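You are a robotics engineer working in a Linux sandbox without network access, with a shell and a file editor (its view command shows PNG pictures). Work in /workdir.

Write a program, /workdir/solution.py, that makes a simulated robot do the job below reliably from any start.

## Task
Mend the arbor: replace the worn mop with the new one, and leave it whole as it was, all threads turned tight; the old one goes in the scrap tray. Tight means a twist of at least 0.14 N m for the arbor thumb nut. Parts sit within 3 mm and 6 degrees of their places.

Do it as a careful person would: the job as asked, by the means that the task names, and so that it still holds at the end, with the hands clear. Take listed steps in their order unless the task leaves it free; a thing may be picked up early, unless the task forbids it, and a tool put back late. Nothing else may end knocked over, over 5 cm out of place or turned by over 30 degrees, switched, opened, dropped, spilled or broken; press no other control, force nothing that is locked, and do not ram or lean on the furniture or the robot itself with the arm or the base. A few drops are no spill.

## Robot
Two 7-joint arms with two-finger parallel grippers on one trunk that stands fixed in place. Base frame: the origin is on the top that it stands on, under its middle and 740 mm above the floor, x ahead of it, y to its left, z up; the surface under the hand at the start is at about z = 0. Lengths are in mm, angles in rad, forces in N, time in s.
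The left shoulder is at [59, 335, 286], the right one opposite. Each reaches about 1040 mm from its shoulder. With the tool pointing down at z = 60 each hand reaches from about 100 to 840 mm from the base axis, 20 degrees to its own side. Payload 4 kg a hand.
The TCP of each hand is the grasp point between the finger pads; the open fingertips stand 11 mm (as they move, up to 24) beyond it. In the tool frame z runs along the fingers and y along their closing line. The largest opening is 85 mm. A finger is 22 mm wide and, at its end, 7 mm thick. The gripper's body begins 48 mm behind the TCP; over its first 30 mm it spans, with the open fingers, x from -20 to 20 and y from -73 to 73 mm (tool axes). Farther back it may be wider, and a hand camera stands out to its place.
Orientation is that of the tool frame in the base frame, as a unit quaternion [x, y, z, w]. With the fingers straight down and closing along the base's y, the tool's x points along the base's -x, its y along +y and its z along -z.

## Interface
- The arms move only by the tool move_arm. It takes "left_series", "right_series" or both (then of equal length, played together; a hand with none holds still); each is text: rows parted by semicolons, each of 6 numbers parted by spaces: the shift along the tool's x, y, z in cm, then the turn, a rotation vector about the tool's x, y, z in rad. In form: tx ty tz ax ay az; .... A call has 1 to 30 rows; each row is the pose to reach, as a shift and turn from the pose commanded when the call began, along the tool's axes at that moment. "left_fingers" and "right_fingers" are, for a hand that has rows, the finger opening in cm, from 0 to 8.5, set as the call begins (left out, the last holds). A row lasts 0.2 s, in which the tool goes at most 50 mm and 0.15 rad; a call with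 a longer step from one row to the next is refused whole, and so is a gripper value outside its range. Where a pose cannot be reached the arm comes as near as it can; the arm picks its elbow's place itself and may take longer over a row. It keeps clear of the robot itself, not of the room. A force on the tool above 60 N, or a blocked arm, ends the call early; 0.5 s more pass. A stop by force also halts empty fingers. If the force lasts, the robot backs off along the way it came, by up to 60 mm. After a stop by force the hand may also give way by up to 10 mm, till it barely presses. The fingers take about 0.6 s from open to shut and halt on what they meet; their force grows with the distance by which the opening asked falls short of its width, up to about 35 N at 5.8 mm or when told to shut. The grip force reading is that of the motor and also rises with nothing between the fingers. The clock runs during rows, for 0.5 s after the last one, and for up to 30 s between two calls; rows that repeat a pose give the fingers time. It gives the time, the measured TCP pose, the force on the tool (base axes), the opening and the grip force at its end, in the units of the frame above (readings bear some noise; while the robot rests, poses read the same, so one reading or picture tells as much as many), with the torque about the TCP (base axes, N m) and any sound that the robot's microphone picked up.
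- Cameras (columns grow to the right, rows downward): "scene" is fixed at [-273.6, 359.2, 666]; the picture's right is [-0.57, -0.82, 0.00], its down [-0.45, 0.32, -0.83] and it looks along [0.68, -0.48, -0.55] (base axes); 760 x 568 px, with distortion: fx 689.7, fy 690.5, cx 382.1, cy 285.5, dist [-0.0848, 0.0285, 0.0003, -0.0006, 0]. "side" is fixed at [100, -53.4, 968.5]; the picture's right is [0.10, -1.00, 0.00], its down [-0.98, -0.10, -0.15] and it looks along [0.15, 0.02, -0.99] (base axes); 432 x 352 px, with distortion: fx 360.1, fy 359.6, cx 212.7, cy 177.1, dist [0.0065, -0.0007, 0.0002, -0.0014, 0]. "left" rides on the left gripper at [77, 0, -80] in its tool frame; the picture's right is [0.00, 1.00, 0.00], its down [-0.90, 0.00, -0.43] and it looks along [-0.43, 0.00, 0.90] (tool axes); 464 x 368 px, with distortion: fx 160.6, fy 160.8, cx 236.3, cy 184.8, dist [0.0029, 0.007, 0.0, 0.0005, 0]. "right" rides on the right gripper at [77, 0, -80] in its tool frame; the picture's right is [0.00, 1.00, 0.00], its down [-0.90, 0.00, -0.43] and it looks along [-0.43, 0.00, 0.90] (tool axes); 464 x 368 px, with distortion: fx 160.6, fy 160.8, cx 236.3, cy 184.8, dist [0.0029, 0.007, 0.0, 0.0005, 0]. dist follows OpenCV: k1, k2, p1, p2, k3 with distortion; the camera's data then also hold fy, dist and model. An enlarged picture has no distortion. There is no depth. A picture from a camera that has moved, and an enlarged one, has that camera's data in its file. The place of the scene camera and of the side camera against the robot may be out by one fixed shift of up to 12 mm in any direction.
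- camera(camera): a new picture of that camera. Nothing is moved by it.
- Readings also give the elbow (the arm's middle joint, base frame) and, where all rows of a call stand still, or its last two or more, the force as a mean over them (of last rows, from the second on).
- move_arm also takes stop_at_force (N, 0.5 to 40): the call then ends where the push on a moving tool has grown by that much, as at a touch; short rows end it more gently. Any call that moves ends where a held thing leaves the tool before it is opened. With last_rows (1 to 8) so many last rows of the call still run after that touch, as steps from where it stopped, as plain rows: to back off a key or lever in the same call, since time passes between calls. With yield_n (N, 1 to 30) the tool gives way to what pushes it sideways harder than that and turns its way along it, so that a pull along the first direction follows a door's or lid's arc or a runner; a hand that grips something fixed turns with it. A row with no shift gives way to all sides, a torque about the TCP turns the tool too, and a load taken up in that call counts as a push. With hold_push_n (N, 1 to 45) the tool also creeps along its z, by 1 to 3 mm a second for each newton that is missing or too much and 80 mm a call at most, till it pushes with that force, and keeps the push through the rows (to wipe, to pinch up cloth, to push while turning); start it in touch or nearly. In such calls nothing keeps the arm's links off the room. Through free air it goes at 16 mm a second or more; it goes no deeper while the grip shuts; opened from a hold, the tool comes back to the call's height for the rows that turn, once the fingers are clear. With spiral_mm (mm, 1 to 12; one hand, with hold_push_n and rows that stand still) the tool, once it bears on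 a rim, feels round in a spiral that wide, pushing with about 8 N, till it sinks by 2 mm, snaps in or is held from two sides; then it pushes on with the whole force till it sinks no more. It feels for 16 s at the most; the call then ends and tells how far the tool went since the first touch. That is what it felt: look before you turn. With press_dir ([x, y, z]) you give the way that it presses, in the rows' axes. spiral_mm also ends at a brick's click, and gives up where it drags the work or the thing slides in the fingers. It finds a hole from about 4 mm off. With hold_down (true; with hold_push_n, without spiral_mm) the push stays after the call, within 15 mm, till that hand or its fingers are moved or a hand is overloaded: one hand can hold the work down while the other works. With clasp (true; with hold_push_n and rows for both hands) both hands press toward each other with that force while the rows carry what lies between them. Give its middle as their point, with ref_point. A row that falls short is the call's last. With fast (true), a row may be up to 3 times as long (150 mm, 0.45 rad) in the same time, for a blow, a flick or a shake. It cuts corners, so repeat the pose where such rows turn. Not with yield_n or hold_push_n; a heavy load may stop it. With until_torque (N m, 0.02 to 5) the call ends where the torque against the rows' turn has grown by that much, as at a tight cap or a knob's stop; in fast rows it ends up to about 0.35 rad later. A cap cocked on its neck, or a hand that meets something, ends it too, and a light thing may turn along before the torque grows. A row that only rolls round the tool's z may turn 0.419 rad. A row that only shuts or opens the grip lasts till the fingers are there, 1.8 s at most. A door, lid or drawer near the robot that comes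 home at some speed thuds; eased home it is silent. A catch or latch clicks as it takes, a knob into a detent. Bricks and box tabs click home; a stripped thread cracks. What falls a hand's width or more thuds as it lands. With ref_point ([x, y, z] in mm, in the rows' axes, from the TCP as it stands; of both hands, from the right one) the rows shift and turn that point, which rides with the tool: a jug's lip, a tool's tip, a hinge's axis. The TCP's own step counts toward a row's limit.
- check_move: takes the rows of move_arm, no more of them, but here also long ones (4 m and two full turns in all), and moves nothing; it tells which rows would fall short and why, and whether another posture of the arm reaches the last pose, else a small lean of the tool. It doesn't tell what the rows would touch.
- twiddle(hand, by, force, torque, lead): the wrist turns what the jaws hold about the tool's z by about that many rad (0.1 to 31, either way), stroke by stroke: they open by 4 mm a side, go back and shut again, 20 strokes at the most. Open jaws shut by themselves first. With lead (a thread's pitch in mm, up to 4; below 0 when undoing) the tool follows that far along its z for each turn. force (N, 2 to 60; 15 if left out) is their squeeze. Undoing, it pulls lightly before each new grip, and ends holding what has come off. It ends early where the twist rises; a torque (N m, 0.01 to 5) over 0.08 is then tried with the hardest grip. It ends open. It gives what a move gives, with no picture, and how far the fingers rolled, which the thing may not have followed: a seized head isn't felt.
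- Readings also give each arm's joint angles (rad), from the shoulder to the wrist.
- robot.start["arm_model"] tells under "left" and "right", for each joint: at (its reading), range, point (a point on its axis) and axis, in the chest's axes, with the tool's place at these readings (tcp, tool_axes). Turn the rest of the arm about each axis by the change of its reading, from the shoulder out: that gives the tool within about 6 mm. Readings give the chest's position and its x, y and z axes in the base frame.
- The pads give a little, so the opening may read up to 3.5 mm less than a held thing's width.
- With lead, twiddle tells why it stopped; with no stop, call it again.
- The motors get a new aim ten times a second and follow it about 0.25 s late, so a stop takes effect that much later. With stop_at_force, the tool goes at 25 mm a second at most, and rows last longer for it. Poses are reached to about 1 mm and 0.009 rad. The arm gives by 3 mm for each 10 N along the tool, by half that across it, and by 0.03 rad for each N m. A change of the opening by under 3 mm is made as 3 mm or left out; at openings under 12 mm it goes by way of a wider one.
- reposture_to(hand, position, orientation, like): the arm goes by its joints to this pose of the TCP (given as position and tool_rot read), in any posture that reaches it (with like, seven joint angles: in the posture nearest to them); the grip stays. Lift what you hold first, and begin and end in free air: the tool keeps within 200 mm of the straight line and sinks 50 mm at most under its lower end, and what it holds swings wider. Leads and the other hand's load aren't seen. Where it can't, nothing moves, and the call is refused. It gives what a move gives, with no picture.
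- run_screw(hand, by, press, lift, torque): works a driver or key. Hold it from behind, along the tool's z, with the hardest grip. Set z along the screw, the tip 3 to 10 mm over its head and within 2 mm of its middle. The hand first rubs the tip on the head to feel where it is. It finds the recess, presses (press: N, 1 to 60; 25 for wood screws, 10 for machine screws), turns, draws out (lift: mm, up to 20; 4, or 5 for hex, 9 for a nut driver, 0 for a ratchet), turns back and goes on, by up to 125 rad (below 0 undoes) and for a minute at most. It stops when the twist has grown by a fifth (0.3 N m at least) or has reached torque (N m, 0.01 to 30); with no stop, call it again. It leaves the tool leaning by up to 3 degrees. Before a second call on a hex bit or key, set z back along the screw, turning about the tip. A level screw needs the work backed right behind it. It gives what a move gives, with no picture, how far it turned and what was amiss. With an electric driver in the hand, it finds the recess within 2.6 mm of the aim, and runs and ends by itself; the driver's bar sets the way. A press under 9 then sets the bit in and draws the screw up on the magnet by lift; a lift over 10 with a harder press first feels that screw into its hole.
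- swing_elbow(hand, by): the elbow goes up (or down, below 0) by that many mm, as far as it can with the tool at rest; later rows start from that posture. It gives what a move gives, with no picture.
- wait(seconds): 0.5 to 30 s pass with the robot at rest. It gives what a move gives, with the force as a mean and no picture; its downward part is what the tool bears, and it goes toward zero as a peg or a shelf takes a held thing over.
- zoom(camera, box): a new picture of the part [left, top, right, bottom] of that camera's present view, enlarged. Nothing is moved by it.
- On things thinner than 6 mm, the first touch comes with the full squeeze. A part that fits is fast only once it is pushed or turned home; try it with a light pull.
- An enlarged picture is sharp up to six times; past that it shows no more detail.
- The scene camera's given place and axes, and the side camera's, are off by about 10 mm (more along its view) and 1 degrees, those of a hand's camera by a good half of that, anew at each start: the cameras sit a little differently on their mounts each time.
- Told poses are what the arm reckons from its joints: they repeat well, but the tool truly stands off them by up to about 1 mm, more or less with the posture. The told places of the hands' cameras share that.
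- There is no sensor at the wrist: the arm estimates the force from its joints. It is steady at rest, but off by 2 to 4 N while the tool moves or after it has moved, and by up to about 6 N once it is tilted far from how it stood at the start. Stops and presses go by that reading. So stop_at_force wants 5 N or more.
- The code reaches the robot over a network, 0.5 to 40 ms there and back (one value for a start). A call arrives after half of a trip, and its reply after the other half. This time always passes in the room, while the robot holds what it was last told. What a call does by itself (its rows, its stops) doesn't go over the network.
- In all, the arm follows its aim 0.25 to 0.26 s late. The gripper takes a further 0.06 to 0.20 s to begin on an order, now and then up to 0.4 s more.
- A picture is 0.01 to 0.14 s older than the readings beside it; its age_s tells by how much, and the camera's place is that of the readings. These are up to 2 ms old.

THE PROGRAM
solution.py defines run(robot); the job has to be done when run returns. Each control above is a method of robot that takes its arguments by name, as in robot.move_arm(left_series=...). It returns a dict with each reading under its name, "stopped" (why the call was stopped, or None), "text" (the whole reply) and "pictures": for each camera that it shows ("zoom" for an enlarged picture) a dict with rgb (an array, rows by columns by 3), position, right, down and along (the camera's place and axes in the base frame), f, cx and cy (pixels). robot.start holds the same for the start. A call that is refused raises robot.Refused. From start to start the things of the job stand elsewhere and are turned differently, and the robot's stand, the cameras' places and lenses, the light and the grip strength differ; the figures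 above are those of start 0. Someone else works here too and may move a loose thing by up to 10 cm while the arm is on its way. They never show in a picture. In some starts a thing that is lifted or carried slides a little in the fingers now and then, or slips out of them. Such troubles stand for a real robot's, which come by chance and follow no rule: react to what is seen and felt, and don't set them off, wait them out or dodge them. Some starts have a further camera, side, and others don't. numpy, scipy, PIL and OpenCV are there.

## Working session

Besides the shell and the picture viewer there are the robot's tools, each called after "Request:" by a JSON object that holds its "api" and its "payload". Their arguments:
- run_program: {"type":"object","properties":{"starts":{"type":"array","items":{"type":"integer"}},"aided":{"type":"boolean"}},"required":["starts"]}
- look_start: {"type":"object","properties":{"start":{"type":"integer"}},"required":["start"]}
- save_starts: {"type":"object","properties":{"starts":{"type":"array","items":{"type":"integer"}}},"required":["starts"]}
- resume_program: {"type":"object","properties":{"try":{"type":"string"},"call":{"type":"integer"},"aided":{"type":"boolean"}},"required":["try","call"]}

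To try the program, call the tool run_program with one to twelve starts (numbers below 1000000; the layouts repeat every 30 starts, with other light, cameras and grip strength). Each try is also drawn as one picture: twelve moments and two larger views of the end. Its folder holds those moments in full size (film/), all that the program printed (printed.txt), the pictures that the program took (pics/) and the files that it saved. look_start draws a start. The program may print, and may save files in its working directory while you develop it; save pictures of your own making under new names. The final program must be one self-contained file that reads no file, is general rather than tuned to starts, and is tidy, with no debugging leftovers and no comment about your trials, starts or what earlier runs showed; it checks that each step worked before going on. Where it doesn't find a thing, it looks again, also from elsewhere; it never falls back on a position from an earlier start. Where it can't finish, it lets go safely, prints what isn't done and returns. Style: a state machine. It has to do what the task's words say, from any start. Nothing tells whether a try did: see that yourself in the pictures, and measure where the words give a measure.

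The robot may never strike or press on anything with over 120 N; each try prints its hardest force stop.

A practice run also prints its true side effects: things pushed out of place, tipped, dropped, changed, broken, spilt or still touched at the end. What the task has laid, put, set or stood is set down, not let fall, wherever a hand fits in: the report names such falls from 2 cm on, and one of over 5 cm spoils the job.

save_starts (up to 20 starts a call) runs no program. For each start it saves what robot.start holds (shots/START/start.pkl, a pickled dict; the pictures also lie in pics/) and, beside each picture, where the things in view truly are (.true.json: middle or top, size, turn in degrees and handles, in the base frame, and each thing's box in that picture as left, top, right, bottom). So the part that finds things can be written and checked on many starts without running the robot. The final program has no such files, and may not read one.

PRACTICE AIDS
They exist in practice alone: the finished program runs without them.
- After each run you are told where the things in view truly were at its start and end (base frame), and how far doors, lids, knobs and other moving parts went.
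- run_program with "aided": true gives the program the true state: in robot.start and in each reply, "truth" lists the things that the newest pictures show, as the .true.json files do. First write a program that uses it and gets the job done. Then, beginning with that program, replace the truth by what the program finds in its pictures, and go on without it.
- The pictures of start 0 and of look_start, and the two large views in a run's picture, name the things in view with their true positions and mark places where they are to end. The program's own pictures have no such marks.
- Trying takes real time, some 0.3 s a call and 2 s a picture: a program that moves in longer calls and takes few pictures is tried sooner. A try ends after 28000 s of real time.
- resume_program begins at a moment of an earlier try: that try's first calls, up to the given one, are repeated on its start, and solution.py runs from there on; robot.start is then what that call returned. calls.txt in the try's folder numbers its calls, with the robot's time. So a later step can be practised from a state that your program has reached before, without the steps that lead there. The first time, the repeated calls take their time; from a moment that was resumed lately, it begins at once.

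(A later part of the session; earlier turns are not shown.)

```bash
cd /workdir; cat dbg.py ed.py off.py ds.py t11.py; ls runs
```

```text
# ================================================================ development aid (not in the final program)
import pickle as _pickle, sys as _sys, traceback as _tb, builtins as _b
np.set_printoptions(precision=2, suppress=True, linewidth=220, legacy='1.25')
_LOG = []
_TRUTH = {}
_TRACE = []
_PARTS = ("arbor thumb nut", "arbor collar", "arbor flange", "worn mop", "new mop")


def _fmt(a):
    if isinstance(a, float):
        return "%.2f" % a
    if isinstance(a, tuple):
        return "(" + " ".join(_fmt(x) for x in a) + ")"
    return str(a)


def note(*a):
    _TRACE.append("    NOTE " + " ".join(_fmt(x) for x in a))


def print(*a):
    _TRACE.append("PRINT " + " ".join(str(x) for x in a))
    _b.print(*a)


class _Spy:
    def __init__(self, robot):
        self._robot = robot
        self.start = robot.start
        self.Refused = robot.Refused
        self.n = 0
        self.last = robot.start
        self.state = None
        self._truth(robot.start)

    def _truth(self, r):
        for t in r.get("truth") or []:
            if "centre" not in t or "yaw" not in t or t["name"] == "arbor flange" and abs(t["centre"][2] - 62) < 1.5:
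                continue
            old = _TRUTH.get(t["name"])
            if old and t["name"] not in _PARTS and (np.linalg.norm(np.array(old["centre"]) - t["centre"]) > 2.5 or abs(old["yaw"] - t["yaw"]) > 2.5) and t["name"] in ("polishing arbor", "scrap tray", "mop peg board", "arbor leaflet"):
                _TRACE.append(f"MOVED {t['name']} {old['centre']} {old['yaw']} -> {t['centre']} {t['yaw']}")
            elif old and t["name"] in _PARTS and np.linalg.norm(np.array(old["centre"]) - t["centre"]) > 3 and "right_position" in self.last and np.linalg.norm(np.array(t["centre"]) - self.last["right_position"]) > 40:
                _TRACE.append(f"MOVED {t['name']} {old['centre']} -> {t['centre']} tilt {t['tilt']}")
            _TRUTH[t["name"]] = t

    def __getattr__(self, name):
        def call(**k):
            f = _sys._getframe(1)
            who = []
            while f and len(who) < 7 and f.f_code.co_name != "run":
                who.append(f.f_code.co_name); f = f.f_back
            job = f.f_locals.get("self") if f else None
            if job is not None and (job.state, job.part) != self.state:
                self.state = (job.state, job.part)
                _TRACE.append(f"STATE {job.state.name} {job.part.name}")
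            r = getattr(self._robot, name)(**k)
            self.n += 1
            if name in ("zoom", "camera"):
                self._truth(r)
                p = list(r["pictures"].values())[0]
                q = dict(p); q["rgb"] = cv2.imencode(".jpg", p["rgb"], [cv2.IMWRITE_JPEG_QUALITY, 97, cv2.IMWRITE_JPEG_SAMPLING_FACTOR, cv2.IMWRITE_JPEG_SAMPLING_FACTOR_444])[1]
                _LOG.append(dict(n=self.n, pic=q, tcp=self.last["right_position"], gap=self.last["right_finger_gap"], truth=r.get("truth"), box=k.get("box"), who=who,
                                 mount=job.arm.mount.copy() if job else None, state=self.state and (self.state[0].name, self.state[1].name)))
                _TRACE.append(f"  #{self.n} picture {len(_LOG) - 1} {k.get('box')}")
            elif "right_position" in r:
                self.last = r
                self._truth(r)
                M = Rotation.from_quat(r["right_tool_rot"]).as_matrix()
                extra = [l for l in r["text"].split("\n") if not l.startswith(("time", "left_", "right_", "chest", "left joints", "right joints", "stopped"))]
                tr = [(t["name"].split()[-1][:3] if "mop" not in t["name"] else t["name"][:3], t["centre"], t["yaw"], t["tilt"]) for t in r.get("truth") or [] if t["name"] in _PARTS and np.linalg.norm(np.array(t["centre"]) - r["right_position"]) < 32]
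                opts = {a: b for a, b in k.items() if "series" not in a and b is not None} if name == "move_arm" else name
                _TRACE.append(" ".join(str(x) for x in (f"  #{self.n} t{r['time']}", who[1] if len(who) > 1 else "", opts or "", r["right_position"], "yaw %.1f" % math.degrees(math.atan2(-M[1, 0], -M[0, 0])), "lean %.1f" % lean(M[:, 2]),
                      "F", r["right_wrist_force"], "Mz", r["right_moment"][2], "gap", r["right_finger_gap"], r["right_finger_force"], "j7", r["right_joint angles"][6], ("STOP " + r["stopped"][:110]) if r["stopped"] else "", extra or "", tr or "")))
            return r
        return call


_run = run


def run(robot):
    try:
        _run(_Spy(robot))
    except Exception:
        _TRACE.append("CRASH " + _tb.format_exc())
        _b.print(_tb.format_exc()[-600:])
    finally:
        _pickle.dump(_LOG, open("log.pkl", "wb"))
        open("trace.txt", "w").write("\n".join(_TRACE) + "\n")
def sub(f,a,b):
    s=open(f).read(); assert s.count(a)==1,(f,a,s.count(a)); open(f,'w').write(s.replace(a,b))
def between(f,a,b,new):
    s=open(f).read(); i=s.index(a); j=s.index(b,i); open(f,'w').write(s[:i]+new+s[j:])
J='src/40_job.py'; S='src/30_survey.py'; R='src/35_room.py'; A='src/20_arm.py'; P='src/05_parts.py'; VI='src/10_vision.py'
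import pickle,glob,sys,re
from mont import grid,save
for f in sorted(glob.glob('src/*.py')): exec(open(f).read())
np.set_printoptions(precision=2,suppress=True,linewidth=200,legacy='1.25')
def log(d):
    L=pickle.load(open(d+'/log.pkl','rb'))
    for l in L: l['pic']['rgb']=cv2.imdecode(l['pic']['rgb'],1)
    return L
def runs(p): return sorted(glob.glob(f'runs/{p}_start*'),key=lambda d:int(d.split('start')[1]))
def V(l,mount=np.zeros(6)): return View(l['pic'],l['tcp'],mount)
def truth(L):
    T={}
    for l in L:
        for t in l['truth'] or []: T[t['name']]=t
    return T
def draw(v,E,f,k=2,col=(0,255,255)):
    im=cv2.resize(v.rgb,None,fx=k,fy=k,interpolation=cv2.INTER_CUBIC)
    for p in v.project(outline(E,f.top,f.axis,v.place)[0]): cv2.circle(im,(int(round((p[0]+.5)*k-.5)),int(round((p[1]+.5)*k-.5))),1 if k>1 else 0,col,-1)
    return im
def label(im,t):
    im=np.ascontiguousarray(im); cv2.putText(im,str(t),(4,16),0,.5,(255,255,0),1); return im
def VM(l): return View(l['pic'],l['tcp'],l['mount'])
def note(*a): pass
from off import *
NAMES={'thumb nut':('arbor thumb nut',NUT),'collar':('arbor collar',COLLAR),'flange':('arbor flange',FLANGE),'worn mop':('worn mop',WORN_MOP),'new mop':('new mop',NEW_MOP),'felt wheel':('felt wheel',FELT_WHEEL)}
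def dataset(pat):
    D=[]
    for d in runs(pat):
        L=log(d); tr=open(d+'/trace.txt').read().split('\n')
        for i,ln in enumerate(tr):
            m=re.match(r'  #\d+ picture (\d+)',ln)
            if not m or i+1>=len(tr): continue
            n=re.match(r'    NOTE sight ([a-z ]+) \[',tr[i+1])
            if not n: continue
            l=L[int(m[1])]; tn,part=NAMES[n[1]]
            ts=[t for t in l['truth'] or [] if t['name']==tn and abs(t['centre'][2]-62)>1.5]
            if not ts: continue
            t=ts[0]; c=np.array(t['centre'])
            v=VM(l)
            if not v.shows(v.project(c)): continue
            held='sight_held' in l['who']
            kind=('held' if l['state'][0]=='FIT_ON' else 'grasp' if c[2]<40 else 'graspA') if held else 'table' if c[2]<40 else 'arborH' if l['state'][0]=='FIT_ON' else 'arbor'
            D.append(dict(run=d,k=int(m[1]),part=part,view=v,c=c,tilt=t['tilt'],kind=kind,l=l))
    return D
from ds import *
from scipy.signal import find_peaks
D=[e for e in dataset('015') if e['tilt']<1]
def resp(v,edge,f):
    pts,tg=outline([edge],f.top,f.axis,v.place); px=v.project(pts); al=v.project(pts+.05*tg)-px; n=al[:,::-1]*[1,-1]/np.hypot(*al.T)[:,None]
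    if not hasattr(v,'im'): v.im=cv2.GaussianBlur(np.log(v.rgb.astype(np.float32)+12),(0,0),.6)
    g=lambda p:cv2.remap(v.im,p[None].astype(np.float32),None,cv2.INTER_LINEAR)[0]
    return np.linalg.norm(g(px+.5*n)-g(px-.5*n),axis=1).mean()
for part in (NUT,COLLAR,FLANGE,WORN_MOP,NEW_MOP,FELT_WHEEL):
  for kind in ('table','arbor','arborH','grasp','graspA','held'):
    E=[e for e in D if e['part'] is part and e['kind']==kind and not (part is NUT and kind.startswith('arbor') and e['c'][2]!=136)]
    if not E: continue
    dz=[];sc=[]
    for e in E:
        top=e['c']+[0,0,part.height/2]; v=e['view']
        g=search_level(v,part.edges,top,4)[0]
        e['f']=refine(v,part.edges,g.top,UP,(3,3,0,0)); f=refine(v,part.edges,g.top,UP,(8,8,10,0),1.2); dz.append(f.top[2]-top[2]); sc.append(f.score)
    print(part.name,kind,len(E),'dz %.2f +- %.2f'%(np.mean(dz),np.std(dz)),'score %.2f min %.2f'%(np.mean(sc),min(sc)))
    if kind in('table','grasp') and part in (NUT,COLLAR,FLANGE,NEW_MOP):
      for k in('near','far'):
        rs=np.arange(3,part.radius+1.5,.05); y=np.mean([[resp(e['view'],(k,r,0),e['f']) for r in rs] for e in E[:10]],0); pk=find_peaks(y,prominence=.012)[0]
        print('      ',k,[(round(rs[i],2),round(float(y[i]),2)) for i in pk])
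003_start9
004_start9
005_start9
006_start9
007_start9
008_start9
009_start9
010_start0
010_start3
010_start4
010_start5
011_start11
011_start24
011_start9
012_start0
012_start11
012_start12
012_start17
012_start2
012_start20
012_start21
012_start24
012_start4
012_start5
012_start8
012_start9
013_start0
013_start4
014_start0
014_start4
015_start0
015_start1
015_start2
015_start3
015_start4
015_start5
015_start6
015_start7
```

```bash
cd /workdir; time python t11.py
```

```text
thumb nut table 19 dz 3.56 +- 0.37 score 0.78 min 0.74
       near [(4.35, 0.5), (8.3, 0.06), (9.4, 0.05), (10.7, 0.05), (14.15, 0.29), (14.9, 0.45)]
       far [(4.35, 0.89), (5.25, 0.4), (7.1, 0.12), (14.95, 0.34)]
thumb nut arbor 8 dz 2.40 +- 0.26 score 0.79 min 0.75
thumb nut grasp 8 dz 1.42 +- 0.34 score 0.71 min 0.66
       near [(4.45, 0.48), (14.15, 0.4), (15.0, 0.4)]
       far [(4.2, 0.64), (5.15, 0.27), (14.8, 0.37)]
thumb nut graspA 8 dz 1.07 +- 0.14 score 0.70 min 0.65
thumb nut held 13 dz 0.86 +- 0.25 score 0.67 min 0.64
collar table 16 dz 1.86 +- 0.18 score 0.86 min 0.82
       near [(4.9, 0.37), (9.4, 0.22), (10.2, 0.37)]
       far [(4.2, 0.56), (5.0, 0.27), (9.7, 0.66)]
collar arbor 15 dz 1.25 +- 0.19 score 0.73 min 0.70
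collar arborH 16 dz 1.78 +- 0.21 score 0.74 min 0.70
collar grasp 8 dz 1.20 +- 0.11 score 0.64 min 0.53
       near [(4.7, 0.2), (9.4, 0.31), (10.35, 0.28)]
       far [(4.05, 0.19), (4.95, 0.18), (9.5, 0.54)]
collar graspA 8 dz 0.34 +- 0.15 score 0.49 min 0.38
collar held 13 dz 0.67 +- 0.30 score 0.63 min 0.54
flange table 18 dz 2.13 +- 0.20 score 0.90 min 0.88
       near [(3.55, 0.09), (4.75, 0.93), (15.25, 0.37), (16.05, 0.8)]
       far [(4.25, 1.1), (5.15, 0.33), (15.6, 0.56)]
flange arbor 16 dz 2.46 +- 1.10 score 0.70 min 0.59
flange arborH 15 dz 2.12 +- 0.42 score 0.66 min 0.59
flange grasp 9 dz 1.22 +- 0.19 score 0.84 min 0.82
       near [(4.8, 1.03), (15.4, 0.63), (16.2, 0.62)]
       far [(4.05, 0.61), (4.95, 0.49), (15.55, 0.85)]
flange graspA 8 dz 1.16 +- 0.34 score 0.66 min 0.64
flange held 7 dz 1.54 +- 0.34 score 0.76 min 0.70
worn mop table 8 dz 1.51 +- 0.33 score 0.72 min 0.62
worn mop arbor 8 dz 1.13 +- 0.36 score 0.74 min 0.70
worn mop graspA 4 dz 0.38 +- 0.23 score 0.60 min 0.56
new mop table 12 dz 1.81 +- 0.28 score 0.76 min 0.74
       near [(4.3, 1.0), (5.3, 0.25), (9.95, 0.64), (14.7, 0.29), (15.2, 0.29), (19.7, 0.29), (20.15, 0.29), (21.9, 0.04), (28.2, 0.2)]
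       far [(4.25, 0.48), (4.75, 0.45), (9.3, 0.25), (9.95, 0.63), (14.6, 0.28), (15.15, 0.26), (19.55, 0.27), (20.1, 0.27), (21.85, 0.03), (27.15, 0.61)]
new mop arbor 8 dz 3.06 +- 0.36 score 0.61 min 0.56
new mop arborH 8 dz 2.99 +- 0.26 score 0.66 min 0.59
new mop grasp 6 dz 0.59 +- 0.14 score 0.79 min 0.76
       near [(4.4, 0.74), (5.3, 0.23), (9.9, 0.67), (14.65, 0.29), (15.2, 0.28), (19.65, 0.29), (20.15, 0.29), (21.9, 0.04), (27.15, 0.15), (28.35, 0.21)]
       far [(4.15, 0.37), (4.75, 0.47), (9.95, 0.62), (14.55, 0.31), (15.15, 0.28), (19.5, 0.31), (20.1, 0.3), (21.8, 0.07), (26.95, 0.56)]
new mop held 5 dz 0.75 +- 0.27 score 0.75 min 0.73
felt wheel arborH 8 dz 2.92 +- 0.38 score 0.64 min 0.60
real	0m18.154s
user	0m17.033s
sys	0m1.182s
```

```bash
cd /workdir; grep -v '^  #' runs/015_start2/trace.txt | cut -c1-220 | head -120
```

```text
STATE START thumb nut
STATE FIND_ARBOR thumb nut
    NOTE arbor [197.45 -68.37  30.  ] ([194.51 -65.75 143.  ] [0. 0. 1.] 0.80) ([194.38 -65.88 143.  ] [-0. -0.  1.] 0.82)
STATE CALIBRATE thumb nut
    NOTE mount [-2.03 -2.18 -2.99] [0.28 0.22 0.34] [198.48 -66.91 143.  ] [0.47 0.45 0.5  0.82 0.37 0.26]
STATE LOCATE thumb nut
    NOTE sight thumb nut [198.48 -66.91 143.  ] 0.77 ([197.37 -67.93 145.01] [-0. -0.  1.] 0.79) 2.18
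STATE GRASP thumb nut
    NOTE sight thumb nut [198.53 -66.91 143.4 ] 0.64 ([197.45 -67.72 143.97] [-0.  0.  1.] 0.68) 2.17
    NOTE held thumb nut [ 1.36  0.01 11.43] ([ 1.38 -0.02 25.43] [-0.  0. -1.])
STATE UNSCREW thumb nut
STATE LIFT thumb nut
STATE SET_DOWN thumb nut
    NOTE sight thumb nut [324. -42.  14.] 0.76 ([323.07 -41.03  17.42] [ 0. -0.  1.] 0.78) 2.17
STATE LOCATE collar
    NOTE sight collar [198.31 -67.17 128.  ] 0.68 ([198.16 -67.16 128.92] [-0.  0.  1.] 0.72) -0.15
STATE GRASP collar
    NOTE sight collar [198.1 -66.8 128.3] 0.36 ([183.99 -78.36 134.21] [0.01 0.07 1.  ] 0.41) -0.31
STATE LIFT collar
STATE SET_DOWN collar
    NOTE sight collar [390. -78.  16.] 0.83 ([389.56 -78.18  17.85] [-0. -0.  1.] 0.88) -0.11
STATE LOCATE flange
    NOTE sight flange [198.54 -66.84 112.  ] 0.48 ([197.16 -67.81 115.33] [-0.  0.  1.] 0.75) 0.09
STATE GRASP flange
    NOTE sight flange [198.07 -66.48 112.1 ] 0.46 ([198.62 -65.92 110.29] [-0.05 -0.04  1.  ] 0.70) 0.34
    NOTE held flange [-0.76  0.11 19.81] ([-1.27  0.12 27.79] [ 0.06 -0.   -1.  ])
STATE LIFT flange
STATE SET_DOWN flange
    NOTE sight flange [390.  -6.   8.] 0.82 ([389.34  -5.96   9.87] [-0. -0.  1.] 0.90) 0.10
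STATE LOCATE worn mop
    NOTE sight worn mop [198.4 -66.8 104. ] 0.49 ([197.87 -67.   105.33] [-0.  0.  1.] 0.73) 1.22
STATE GRASP worn mop
    NOTE sight worn mop [198.3 -66.6 104.1] 0.37 ([197.22 -67.47 105.5 ] [0.01 0.01 1.  ] 0.60) 1.56
    NOTE held worn mop [ 1.4  -0.03  6.59] ([ 1.68 -0.03 20.59] [-0.02  0.   -1.  ])
STATE LIFT worn mop
STATE SET_DOWN worn mop
    NOTE sight worn mop [ 316.78 -220.8    18.  ] 0.60 ([ 316.3  -221.22   19.85] [0. 0. 1.] 0.71) 1.27
STATE SEARCH new mop
    NOTE blot [349.27 147.38  18.  ] 138.72
    NOTE sight new mop [349.27 147.38  18.  ] 0.33 ([350.44 147.78  23.67] [0.34 0.   0.94] 0.75) 1.40
STATE LOCATE new mop
    NOTE sight new mop [350.44 147.78  23.67] 0.32 ([350.56 148.04  23.83] [0.34 0.01 0.94] 0.77) 1.42
STATE GRASP new mop
    NOTE sight new mop [351.12 147.66  23.74] 0.38 ([350.99 147.74  22.34] [0.33 0.01 0.94] 0.81) 1.46
    NOTE held new mop [-0.35  0.06 10.37] ([-0.5   0.02 24.37] [ 0.01  0.   -1.  ])
STATE LIFT new mop
STATE FIT_ON new mop
    NOTE sight felt wheel [198.34 -66.61  78.  ] 0.59 ([198.11 -67.47  80.67] [-0. -0.  1.] 0.69) 1.36
    NOTE tip [198.53 -67.14 140.  ] ([198.73 -66.93 140.  ] [ 0. -0.  1.] 0.86)
    NOTE sight new mop [225.71 -45.63 186.3 ] 0.60 ([225.83 -45.45 185.07] [-0.02  0.    1.  ] 0.77) 1.57
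    NOTE held new mop [-0.19  0.08 10.23] ([-0.34 -0.03 24.23] [ 0.01  0.01 -1.  ])
    NOTE entered 6.93
    NOTE seated 0.17
STATE CHECK_SEAT new mop
    NOTE sight new mop [198.53 -67.14 104.  ] 0.48 ([197.88 -67.65 106.87] [-0.  0.  1.] 0.63) 1.22
STATE LOCATE flange
    NOTE sight flange [390.33  -5.93   8.  ] 0.81 ([389.13  -6.12   9.65] [-0.  0.  1.] 0.89) 0.10
STATE GRASP flange
    NOTE sight flange [389.64  -6.2    9.5 ] 0.79 ([390.89  -6.05   6.94] [-0.05 -0.    1.  ] 0.90) 0.08
    NOTE held flange [-1.21  0.13 20.57] ([-1.55  0.13 28.56] [ 0.04  0.   -1.  ])
STATE LIFT flange
MOVED arbor flange [390.0, -6.0, 29.0] -> [392.0, -2.0, 4.0] tilt 0
STATE LOST flange
    NOTE sight flange [198.93 -66.81 112.  ] 0.25 ([191.89 -69.59 116.61] [-0. -0.  1.] 0.33) 0.41
PRINT flange: it slipped out
STATE SEARCH flange
    NOTE blot [389.12  -1.84  12.  ] 56.24
    NOTE sight flange [389.12  -1.84  12.  ] 0.83 ([390.73  -1.58   9.98] [ 0. -0.  1.] 0.89) 0.10
STATE LOCATE flange
    NOTE sight flange [390.73  -1.58   9.98] 0.84 ([390.81  -1.35  10.07] [ 0. -0.  1.] 0.91) 0.12
STATE GRASP flange
    NOTE sight flange [391.01  -1.57   9.9 ] 0.76 ([393.2   -1.4    6.58] [-0.06  0.    1.  ] 0.88) 0.08
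    NOTE held flange [-2.16  0.15 21.33] ([-2.55  0.13 29.33] [ 0.05  0.   -1.  ])
STATE LIFT flange
STATE FIT_ON flange
    NOTE sight new mop [198.93 -66.81 104.  ] 0.55 ([198.75 -67.33 106.75] [ 0. -0.  1.] 0.69) 1.01
    NOTE tip [199.23 -66.93 140.  ] ([198.7 -66.8 140. ] [-0.  0.  1.] 0.70)
    NOTE sight flange [226.66 -45.49 177.1 ] 0.57 ([227.8  -44.53 174.72] [-0.02 -0.01  1.  ] 0.76) 0.41
    NOTE held flange [-1.48  0.1  20.37] ([-1.71  0.13 28.37] [ 0.03 -0.   -1.  ])
    NOTE entered 6.87
    NOTE seated -0.67
STATE CHECK_SEAT flange
    NOTE sight flange [199.23 -66.93 112.  ] 0.46 ([197.65 -67.03 113.32] [ 0. -0.  1.] 0.62) 0.10
STATE LOCATE collar
    NOTE sight collar [390.59 -78.15  16.  ] 0.84 ([389.35 -78.03  18.2 ] [ 0. -0.  1.] 0.89) -0.15
STATE GRASP collar
    NOTE sight collar [389.22 -78.    18.2 ] 0.61 ([389.43 -77.92  17.31] [0. 0. 1.] 0.67) 0.00
    NOTE held collar [-0.21  0.07 12.89] ([-0.16 -0.   28.89] [-0.  0. -1.])
STATE LIFT collar
STATE FIT_ON collar
    NOTE sight flange [198.13 -66.63 112.  ] 0.55 ([197.98 -66.85 114.35] [ 0. -0.  1.] 0.74) 0.01
    NOTE tip [198.42 -66.48 140.  ] ([198.66 -66.69 140.  ] [0. 0. 1.] 0.71)
    NOTE sight collar [225.83 -44.91 182.4 ] 0.55 ([226.17 -44.57 183.48] [-0. -0.  1.] 0.62) 0.10
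    NOTE held collar [-0.47  0.04 10.92] ([-0.47  0.06 26.92] [ 0. -0. -1.])
    NOTE entered 0.12
    NOTE seated 27.88
PRINT collar: it caught on the spindle
    NOTE sight flange [198.42 -66.48 112.  ] 0.54 ([198.16 -67.05 114.52] [ 0. -0.  1.] 0.74) 0.00
    NOTE tip [198.62 -66.65 140.  ] ([198.84 -66.85 140.  ] [ 0. -0.  1.] 0.71)
    NOTE sight collar [225.95 -45.24 183.1 ] 0.56 ([226.38 -44.9  184.15] [ 0.01 -0.    1.  ] 0.62) 0.10
    NOTE held collar [-0.55  0.02 10.95] ([-0.49  0.01 26.95] [-0.  0. -1.])
    NOTE entered 0.35
    NOTE seated 27.65
PRINT collar: it caught on the spindle
    NOTE sight flange [198.62 -66.65 112.  ] 0.54 ([197.84 -66.76 114.06] [ 0. -0.  1.] 0.73) 0.00
    NOTE tip [198.22 -66.43 140.  ] ([198.5 -66.6 140. ] [ 0. -0.  1.] 0.73)
    NOTE sight collar [226.22 -45.45 182.9 ] 0.52 ([226.64 -45.07 183.94] [0. 0. 1.] 0.60) 0.00
    NOTE held collar [-0.55  0.03 10.96] ([-0.48  0.05 26.96] [-0. -0. -1.])
    NOTE entered 6.66
    NOTE seated 0.24
STATE CHECK_SEAT collar
    NOTE sight collar [198.22 -66.43 128.  ] 0.70 ([198.45 -67.26 129.12] [ 0. -0.  1.] 0.74) -0.20
STATE LOCATE thumb nut
    NOTE sight thumb nut [324.49 -42.3   14.  ] 0.76 ([323.09 -40.94  17.85] [ 0.02 -0.02  1.  ] 0.78) 2.13
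STATE GRASP thumb nut
    NOTE sight thumb nut [322.58 -40.89  17.7 ] 0.67 ([323.27 -41.44  15.38] [0.01 0.   1.  ] 0.72) 2.13
    NOTE held thumb nut [-0.89  0.08 14.32] ([-0.89 -0.02 28.32] [ 0.    0.01 -1.  ])
STATE LIFT thumb nut
STATE FIT_ON thumb nut
    NOTE sight collar [198.93 -66.88 128.  ] 0.71 ([198.9  -67.05 129.85] [-0. -0.  1.] 0.75) -0.16
```

```bash
cd /workdir; for s in 0 1 2 3 4 5 6 7; do echo "== $s"; grep -n -B1 'left the tool\|^MOVED arbor [fct]\|^MOVED [wn]' runs/015_start$s/trace.txt | cut -c1-260 | grep -v '^--' | head -24; done
```

```text
== 0
== 1
== 2
275-  #214 t354.0 move  [389.2, -5.5, 52.3] yaw 0.2 lean 0.3 F [1.2, -0.9, -1.0] Mz -0.14 gap 31.3 41.0 j7 2.075   [('fla', [390.0, -6.0, 29.0], -108.0, 0)]
276:MOVED arbor flange [390.0, -6.0, 29.0] -> [392.0, -2.0, 4.0] tilt 0
277:  #215 t355.1 move  [389.3, -5.7, 139.2] yaw 0.1 lean 0.6 F [-0.6, -1.5, -0.3] Mz -0.13 gap 0.0 32.9 j7 2.124 STOP stopped in row 4 (right hand): the held thing left the tool; the commanded pose is now the measured one  
== 3
== 4
== 5
106-STATE SET_DOWN thumb nut
107:MOVED arbor thumb nut [265.0, 16.0, 181.0] -> [398.0, 16.0, 7.0] tilt 0
108:  #94 t182.0 move  [396.8, 17.9, 199.8] yaw -52.7 lean 0.3 F [-0.9, 0.0, -1.0] Mz 0.22 gap 0.0 23.0 j7 1.573 STOP stopped in row 13 (right hand): the held thing left the tool; the commanded pose is now the measured one ['heard: thud'] 
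244-  #191 t328.0 move  [421.8, 178.7, 49.3] yaw 0.0 lean 0.4 F [-0.1, 0.7, -1.7] Mz -0.1 gap 55.2 31.5 j7 2.133   [('new', [422.0, 179.0, 31.0], 38.0, 0)]
245:MOVED new mop [422.0, 179.0, 31.0] -> [422.0, 180.0, 7.0] tilt 0
246:  #192 t329.8 move  [421.7, 178.7, 178.2] yaw -0.0 lean 0.3 F [-0.7, 0.2, -1.1] Mz 0.05 gap 0.0 25.7 j7 2.136 STOP stopped in row 7 (right hand): the held thing left the tool; the commanded pose is now the measured one ['heard: thud'] 
278-STATE LIFT new mop
279:  #213 t354.4 move  [421.3, 179.9, 49.3] yaw 0.1 lean 0.2 F [0.6, -0.5, -1.6] Mz 0.04 gap 21.1 2.8 j7 2.103 STOP stopped in row 4 (right hand): the held thing left the tool; the commanded pose is now the measured one  
444-  #321 t492.0 move  [396.3, 18.8, 55.8] yaw -52.6 lean 0.0 F [-0.5, 0.7, -2.1] Mz -0.03 gap 29.5 31.6 j7 1.344   [('nut', [398.0, 17.0, 32.0], -13.0, 0)]
445:MOVED arbor thumb nut [398.0, 17.0, 32.0] -> [398.0, 18.0, 7.0] tilt 0
446:  #322 t493.3 move  [395.9, 19.0, 151.8] yaw -52.6 lean 0.2 F [0.9, 0.1, -1.3] Mz -0.18 gap 0.0 25.6 j7 1.351 STOP stopped in row 5 (right hand): the held thing left the tool; the commanded pose is now the measured one  
== 6
360-  #270 t426.4 move  [371.4, -10.2, 55.4] yaw -60.4 lean 0.2 F [0.1, -0.1, -1.6] Mz 0.04 gap 28.8 28.5 j7 1.271   [('nut', [373.0, -12.0, 32.0], -75.0, 0)]
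361:MOVED arbor thumb nut [373.0, -12.0, 32.0] -> [415.0, -49.0, 7.0] tilt 180
362:  #271 t427.8 move  [370.9, -10.3, 157.8] yaw -60.3 lean 0.1 F [0.4, 0.0, -0.4] Mz 0.1 gap 0.0 23.8 j7 1.283 STOP stopped in row 5 (right hand): the held thing left the tool; the commanded pose is now the measured one  
== 7
```

```bash
cd /workdir; for s in 2 4; do echo "== $s"; awk '/STATE SCREW_DOWN/{p=1} p' runs/015_start$s/trace.txt | cut -c1-215 | sed 's/stopped in row/row/' | head -70; done; grep -l twiddle runs/*/calls.txt
```

```text
== 2
STATE SCREW_DOWN thumb nut
  #336 t486.9 move  [197.2, -67.9, 166.1] yaw 37.4 lean 0.2 F [-2.0, -3.9, 4.5] Mz -0.07 gap 29.2 41.1 j7 2.372   [('nut', [199.0, -67.0, 143.0], 50.0, 0)]
  #337 t496.5 roll {'until_torque': 0.15} [197.8, -68.2, 164.6] yaw 71.9 lean 0.3 F [1.1, -4.7, 1.0] Mz -0.07 gap 28.9 40.5 j7 -2.925   [('nut', [199.0, -67.0, 142.0], 86.0, 0)]
  #338 t497.2 move  [197.8, -68.2, 164.6] yaw 71.8 lean 0.3 F [0.5, -4.6, 1.4] Mz -0.11 gap 28.9 40.1 j7 -2.927   [('nut', [199.0, -67.0, 142.0], 86.0, 0)]
  #339 t498.3 move  [197.8, -68.2, 164.6] yaw 72.2 lean 0.3 F [1.5, -3.6, -9.8] Mz -0.13 gap 28.9 40.8 j7 -2.925   [('nut', [199.0, -67.0, 142.0], 86.0, 0)]
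  #340 t499.0 move  [197.9, -68.2, 164.6] yaw 72.2 lean 0.3 F [0.1, -6.1, 0.7] Mz -0.13 gap 28.9 40.7 j7 -2.923   [('nut', [199.0, -67.0, 142.0], 86.0, 0)]
  #341 t500.5 grip {'right_fingers': 4.4} [197.9, -68.1, 164.6] yaw 72.0 lean 0.3 F [0.0, -1.5, 0.0] Mz -0.12 gap 44.0 0.0 j7 -2.925   [('nut', [199.0, -67.0, 142.0], 86.0, 0)]
  #342 t507.0 roll  [197.7, -66.8, 164.6] yaw 37.6 lean 0.3 F [-0.2, -1.6, -0.8] Mz -0.19 gap 44.0 0.0 j7 2.288   [('nut', [199.0, -67.0, 142.0], 86.0, 0)]
  #343 t507.9 move  [199.4, -67.0, 161.2] yaw 37.4 lean 0.3 F [0.0, -1.6, -0.3] Mz -0.1 gap 44.0 0.1 j7 2.279   [('nut', [199.0, -67.0, 142.0], 86.0, 0)]
  #344 t509.0 grip {'right_fingers': 0.0} [199.1, -66.5, 161.4] yaw 37.4 lean 0.3 F [-1.3, -0.3, -0.1] Mz -0.12 gap 29.2 41.4 j7 2.279   [('nut', [199.0, -67.0, 142.0], 85.0, 0)]
  #345 t510.1 roll {'until_torque': 0.15} [199.2, -66.7, 161.3] yaw 19.2 lean 0.1 F [-0.4, -0.8, 1.1] Mz -0.05 gap 29.2 40.3 j7 2.014 STOP row 3 (right hand): the torque grew by the amount asked; the comm
STATE TIGHTEN thumb nut
  #346 t511.2 roll  [199.2, -66.7, 161.3] yaw 19.2 lean 0.1 F [-0.9, -0.9, 1.1] Mz -0.08 gap 29.2 41.0 j7 2.014   [('nut', [199.0, -67.0, 142.0], 67.0, 0)]
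  #347 t512.3 roll  [199.2, -66.7, 161.3] yaw 19.2 lean 0.1 F [-0.8, -1.3, 0.9] Mz -0.05 gap 29.2 41.3 j7 2.014   [('nut', [199.0, -67.0, 142.0], 67.0, 0)]
  #348 t513.4 roll  [199.2, -66.7, 161.3] yaw 19.2 lean 0.1 F [-0.8, -1.0, 0.9] Mz -0.04 gap 29.2 40.9 j7 2.014   [('nut', [199.0, -67.0, 142.0], 67.0, 0)]
  #349 t514.3 grip {'right_fingers': 4.4} [199.2, -66.7, 161.2] yaw 19.2 lean 0.1 F [-0.8, -1.2, 0.8] Mz -0.05 gap 44.3 0.0 j7 2.014   [('nut', [199.0, -67.0, 142.0], 67.0, 0)]
  #350 t516.8 roll  [199.5, -66.5, 161.6] yaw -77.4 lean 0.1 F [-0.7, -2.3, 0.5] Mz -0.13 gap 44.3 0.1 j7 0.531   [('nut', [199.0, -67.0, 142.0], 67.0, 0)]
  #351 t517.7 move  [199.5, -66.5, 161.3] yaw -77.2 lean 0.1 F [-0.7, -2.2, 0.6] Mz -0.12 gap 44.3 0.0 j7 0.532   [('nut', [199.0, -67.0, 142.0], 67.0, 0)]
  #352 t519.3 grip {'right_fingers': 0.0} [198.3, -66.8, 161.3] yaw -77.2 lean 0.1 F [-3.1, -2.2, 1.6] Mz 0.04 gap 29.7 41.0 j7 0.534   [('nut', [199.0, -67.0, 142.0], 67.0, 0)]
  #353 t520.5 roll  [198.3, -66.8, 161.3] yaw -79.3 lean 0.1 F [-4.6, -1.0, 0.3] Mz -0.13 gap 29.7 40.5 j7 0.506   [('nut', [199.0, -67.0, 142.0], 65.0, 0)]
  #354 t521.5 roll  [198.3, -66.8, 161.3] yaw -81.6 lean 0.1 F [-5.0, -0.9, -0.2] Mz -0.07 gap 29.7 40.9 j7 0.468   [('nut', [199.0, -67.0, 142.0], 63.0, 0)]
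  #355 t522.6 roll  [198.3, -66.8, 161.3] yaw -83.7 lean 0.1 F [-5.1, -1.1, 0.2] Mz -0.12 gap 29.7 40.3 j7 0.433   [('nut', [199.0, -67.0, 142.0], 60.0, 0)]
  #356 t523.8 roll  [198.4, -66.8, 161.3] yaw -86.2 lean 0.3 F [-5.1, -0.8, 0.0] Mz -0.01 gap 29.7 40.6 j7 0.394   [('nut', [199.0, -67.0, 142.0], 58.0, 0)]
  #357 t524.9 roll  [198.4, -66.8, 161.3] yaw -88.5 lean 0.3 F [-5.1, -1.3, 0.3] Mz -0.03 gap 29.7 40.7 j7 0.354   [('nut', [199.0, -67.0, 142.0], 56.0, 0)]
  #358 t526.0 roll  [198.4, -66.8, 161.3] yaw -91.0 lean 0.2 F [-4.2, -1.3, 0.7] Mz -0.17 gap 29.7 41.0 j7 0.314   [('nut', [199.0, -67.0, 142.0], 53.0, 0)]
  #359 t527.1 roll  [198.3, -66.7, 161.3] yaw -93.3 lean 0.0 F [-4.2, -1.3, 0.5] Mz -0.09 gap 29.7 40.4 j7 0.274   [('nut', [199.0, -67.0, 142.0], 51.0, 0)]
  #360 t528.2 roll  [198.3, -66.7, 161.3] yaw -95.6 lean 0.2 F [-4.1, -0.6, 1.0] Mz -0.03 gap 29.7 40.7 j7 0.234   [('nut', [199.0, -67.0, 142.0], 49.0, 0)]
  #361 t529.3 roll  [198.3, -66.7, 161.3] yaw -97.9 lean 0.2 F [-3.1, -0.7, 0.3] Mz 0.02 gap 29.7 40.9 j7 0.194   [('nut', [199.0, -67.0, 142.0], 46.0, 0)]
  #362 t530.4 roll  [198.3, -66.7, 161.3] yaw -99.8 lean 0.3 F [-4.1, -1.6, -0.2] Mz -0.01 gap 29.7 40.5 j7 0.154   [('nut', [199.0, -67.0, 142.0], 44.0, 0)]
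  #363 t531.5 roll  [198.4, -66.7, 161.2] yaw -102.3 lean 0.2 F [-2.1, -0.7, -0.4] Mz -0.17 gap 29.7 40.8 j7 0.124   [('nut', [199.0, -67.0, 142.0], 41.0, 0)]
  #364 t532.6 roll  [198.3, -66.7, 161.2] yaw -104.5 lean 0.3 F [-2.1, -0.7, -0.6] Mz -0.19 gap 29.7 40.7 j7 0.086   [('nut', [199.0, -67.0, 142.0], 39.0, 0)]
  #365 t533.7 roll  [198.3, -66.7, 161.2] yaw -107.0 lean 0.3 F [-4.1, -0.9, 0.4] Mz -0.04 gap 29.7 40.6 j7 0.042   [('nut', [199.0, -67.0, 142.0], 37.0, 0)]
  #366 t534.8 roll  [198.4, -66.7, 161.2] yaw -109.3 lean 0.1 F [-0.2, -1.0, 0.1] Mz 0.0 gap 29.7 40.4 j7 0.012   [('nut', [199.0, -67.0, 142.0], 34.0, 0)]
  #367 t535.7 grip {'right_fingers': 4.4} [199.2, -67.3, 160.9] yaw -109.3 lean 0.1 F [0.1, -1.1, 0.0] Mz 0.02 gap 43.5 0.1 j7 0.016   [('nut', [199.0, -67.0, 142.0], 34.0, 0)]
  #368 t537.0 move  [199.1, -66.9, 201.2] yaw -109.3 lean 0.2 F [-0.3, -2.6, -0.3] Mz -0.1 gap 43.5 0.1 j7 0.07   
STATE CHECK_SEAT thumb nut
  #369 t541.5 move  [198.9, -66.9, 199.5] yaw 37.3 lean 0.3 F [0.5, -2.2, 0.2] Mz -0.05 gap 43.5 0.0 j7 2.524   
  #370 t542.4 move  [199.0, -67.0, 184.5] yaw 37.2 lean 0.2 F [-0.5, -1.8, -0.2] Mz 0.04 gap 43.5 0.0 j7 2.485   
  #371 picture 66 [196, 167, 284, 236]
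    NOTE sight thumb nut [199.24 -66.7  143.  ] 0.50 ([197.15 -67.9  151.33] [0. 0. 1.] 0.77) 2.19
PRINT not done ['felt wheel', 'new mop', 'flange', 'collar', 'thumb nut']
== 4
STATE SCREW_DOWN thumb nut
  #288 t461.3 move  [218.0, 59.8, 165.9] yaw 43.2 lean 0.1 F [-1.8, -2.5, 2.6] Mz 0.0 gap 29.2 35.9 j7 2.536   [('nut', [220.0, 61.0, 143.0], 26.0, 0)]
  #289 t467.6 roll {'until_torque': 0.15} [220.7, 60.5, 164.9] yaw 159.5 lean 0.4 F [1.5, -1.2, -1.0] Mz 0.08 gap 29.2 35.6 j7 -1.148 STOP row 24 (right hand): the torque grew by the amount asked; the com
STATE TIGHTEN thumb nut
  #290 t468.7 roll  [220.7, 60.5, 164.9] yaw 159.5 lean 0.4 F [1.4, -1.5, -1.0] Mz 0.06 gap 29.2 35.7 j7 -1.148   [('nut', [220.0, 61.0, 142.0], 143.0, 0)]
  #291 t469.8 roll  [220.7, 60.5, 164.9] yaw 159.5 lean 0.4 F [1.3, -1.5, -1.1] Mz 0.07 gap 29.2 35.6 j7 -1.148   [('nut', [220.0, 61.0, 142.0], 143.0, 0)]
  #292 t470.9 roll  [220.7, 60.5, 164.9] yaw 159.5 lean 0.4 F [1.3, -1.7, -1.0] Mz 0.07 gap 29.2 35.8 j7 -1.148   [('nut', [220.0, 61.0, 142.0], 143.0, 0)]
  #293 t471.8 grip {'right_fingers': 4.4} [220.7, 60.6, 164.9] yaw 159.5 lean 0.4 F [1.4, -1.6, -1.1] Mz 0.07 gap 44.3 0.0 j7 -1.148   [('nut', [220.0, 61.0, 142.0], 143.0, 0)]
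  #294 t474.9 roll  [221.0, 60.8, 165.4] yaw -71.6 lean 0.5 F [0.5, -0.2, -1.0] Mz -0.02 gap 44.3 0.0 j7 0.789   [('nut', [220.0, 61.0, 142.0], 143.0, 0)]
  #295 t475.8 move  [221.2, 61.9, 161.7] yaw -71.7 lean 0.5 F [1.5, -0.2, -0.8] Mz -0.05 gap 44.3 0.1 j7 0.787   [('nut', [220.0, 61.0, 142.0], 143.0, 0)]
  #296 t476.7 grip {'right_fingers': 0.0} [219.3, 61.4, 161.7] yaw -71.6 lean 0.4 F [-2.5, -2.1, 0.7] Mz -0.06 gap 29.5 36.0 j7 0.792   [('nut', [220.0, 61.0, 142.0], 143.0, 0)]
  #297 t477.8 roll  [219.3, 61.3, 161.6] yaw -73.7 lean 0.2 F [-1.6, -1.2, 1.2] Mz -0.05 gap 29.5 36.0 j7 0.759   [('nut', [220.0, 61.0, 142.0], 141.0, 0)]
  #298 t478.9 roll  [219.2, 61.4, 161.6] yaw -75.9 lean 0.2 F [-1.6, -1.2, 1.4] Mz -0.02 gap 29.5 35.9 j7 0.723   [('nut', [220.0, 61.0, 142.0], 139.0, 0)]
  #299 t480.0 roll  [219.2, 61.3, 161.6] yaw -78.1 lean 0.2 F [-2.1, -2.4, 1.0] Mz -0.03 gap 29.5 34.7 j7 0.691   [('nut', [220.0, 61.0, 142.0], 137.0, 0)]
  #300 t481.1 roll  [219.3, 61.4, 161.6] yaw -80.8 lean 0.2 F [-2.5, -2.4, 1.6] Mz -0.03 gap 29.5 36.0 j7 0.649   [('nut', [220.0, 61.0, 142.0], 135.0, 0)]
  #301 t482.2 roll  [219.2, 61.4, 161.6] yaw -82.9 lean 0.3 F [-2.2, -2.5, 0.9] Mz -0.04 gap 29.5 35.4 j7 0.614   [('nut', [220.0, 61.0, 142.0], 133.0, 0)]
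  #302 t483.3 roll  [219.3, 61.4, 161.6] yaw -85.1 lean 0.3 F [-1.8, -2.4, 1.2] Mz -0.02 gap 29.5 36.3 j7 0.583   [('nut', [220.0, 61.0, 142.0], 130.0, 0)]
  #303 t484.4 roll  [219.3, 61.3, 161.6] yaw -87.2 lean 0.2 F [-2.7, -2.1, 0.9] Mz -0.05 gap 29.5 35.4 j7 0.552   [('nut', [220.0, 61.0, 142.0], 128.0, 0)]
  #304 t485.5 roll  [219.3, 61.3, 161.5] yaw -89.7 lean 0.2 F [-2.4, -2.0, 1.0] Mz 0.01 gap 29.5 36.1 j7 0.511   [('nut', [220.0, 61.0, 142.0], 126.0, 0)]
  #305 t486.6 roll  [219.3, 61.4, 161.5] yaw -91.8 lean 0.2 F [-2.5, -2.4, 0.4] Mz 0.02 gap 29.5 36.5 j7 0.475   [('nut', [220.0, 61.0, 142.0], 124.0, 0)]
  #306 t487.7 roll  [219.3, 61.3, 161.5] yaw -94.0 lean 0.1 F [-2.2, -2.4, 0.0] Mz -0.03 gap 29.5 35.3 j7 0.445   [('nut', [220.0, 61.0, 142.0], 122.0, 0)]
  #307 t488.8 roll  [219.3, 61.3, 161.5] yaw -96.5 lean 0.3 F [-3.3, -2.9, 0.1] Mz -0.09 gap 29.5 35.7 j7 0.408   [('nut', [220.0, 61.0, 142.0], 119.0, 0)]
  #308 t489.9 roll  [219.3, 61.3, 161.5] yaw -98.8 lean 0.1 F [-3.5, -3.5, -0.7] Mz -0.14 gap 29.5 36.4 j7 0.37   [('nut', [220.0, 61.0, 142.0], 117.0, 0)]
  #309 t491.0 roll  [219.4, 61.3, 161.5] yaw -101.2 lean 0.3 F [-3.0, -2.9, -1.8] Mz -0.11 gap 29.5 36.0 j7 0.335   [('nut', [220.0, 61.0, 142.0], 115.0, 0)]
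  #310 t492.1 roll  [219.4, 61.3, 161.5] yaw -103.4 lean 0.3 F [-3.1, -2.4, -2.0] Mz -0.09 gap 29.5 36.1 j7 0.3   [('nut', [220.0, 61.0, 142.0], 113.0, 0)]
  #311 t493.0 grip {'right_fingers': 4.4} [220.5, 62.0, 161.8] yaw -103.5 lean 0.4 F [0.8, -0.6, -1.7] Mz -0.13 gap 43.6 0.1 j7 0.291   [('nut', [220.0, 61.0, 142.0], 113.0, 0)]
  #312 t494.3 move  [221.0, 62.5, 202.1] yaw -103.4 lean 0.3 F [0.6, 0.5, 0.2] Mz -0.02 gap 43.6 0.0 j7 0.269   
STATE CHECK_SEAT thumb nut
  #313 t498.8 move  [220.1, 62.0, 200.4] yaw 43.0 lean 0.2 F [1.5, 0.7, -1.4] Mz -0.07 gap 43.6 0.1 j7 2.585   
  #314 t499.8 move  [220.3, 62.5, 185.0] yaw 42.9 lean 0.1 F [0.2, 0.1, -1.7] Mz -0.04 gap 43.6 0.1 j7 2.574   
  #315 picture 54 [188, 174, 284, 250]
    NOTE sight thumb nut [219.55  62.01 143.  ] 0.46 ([217.98  60.33 151.54] [0. 0. 1.] 0.78) 2.23
PRINT not done ['felt wheel', 'new mop', 'flange', 'collar', 'thumb nut']
runs/004_start9/calls.txt
runs/005_start9/calls.txt
runs/006_start9/calls.txt
runs/007_start9/calls.txt
runs/008_start9/calls.txt
```

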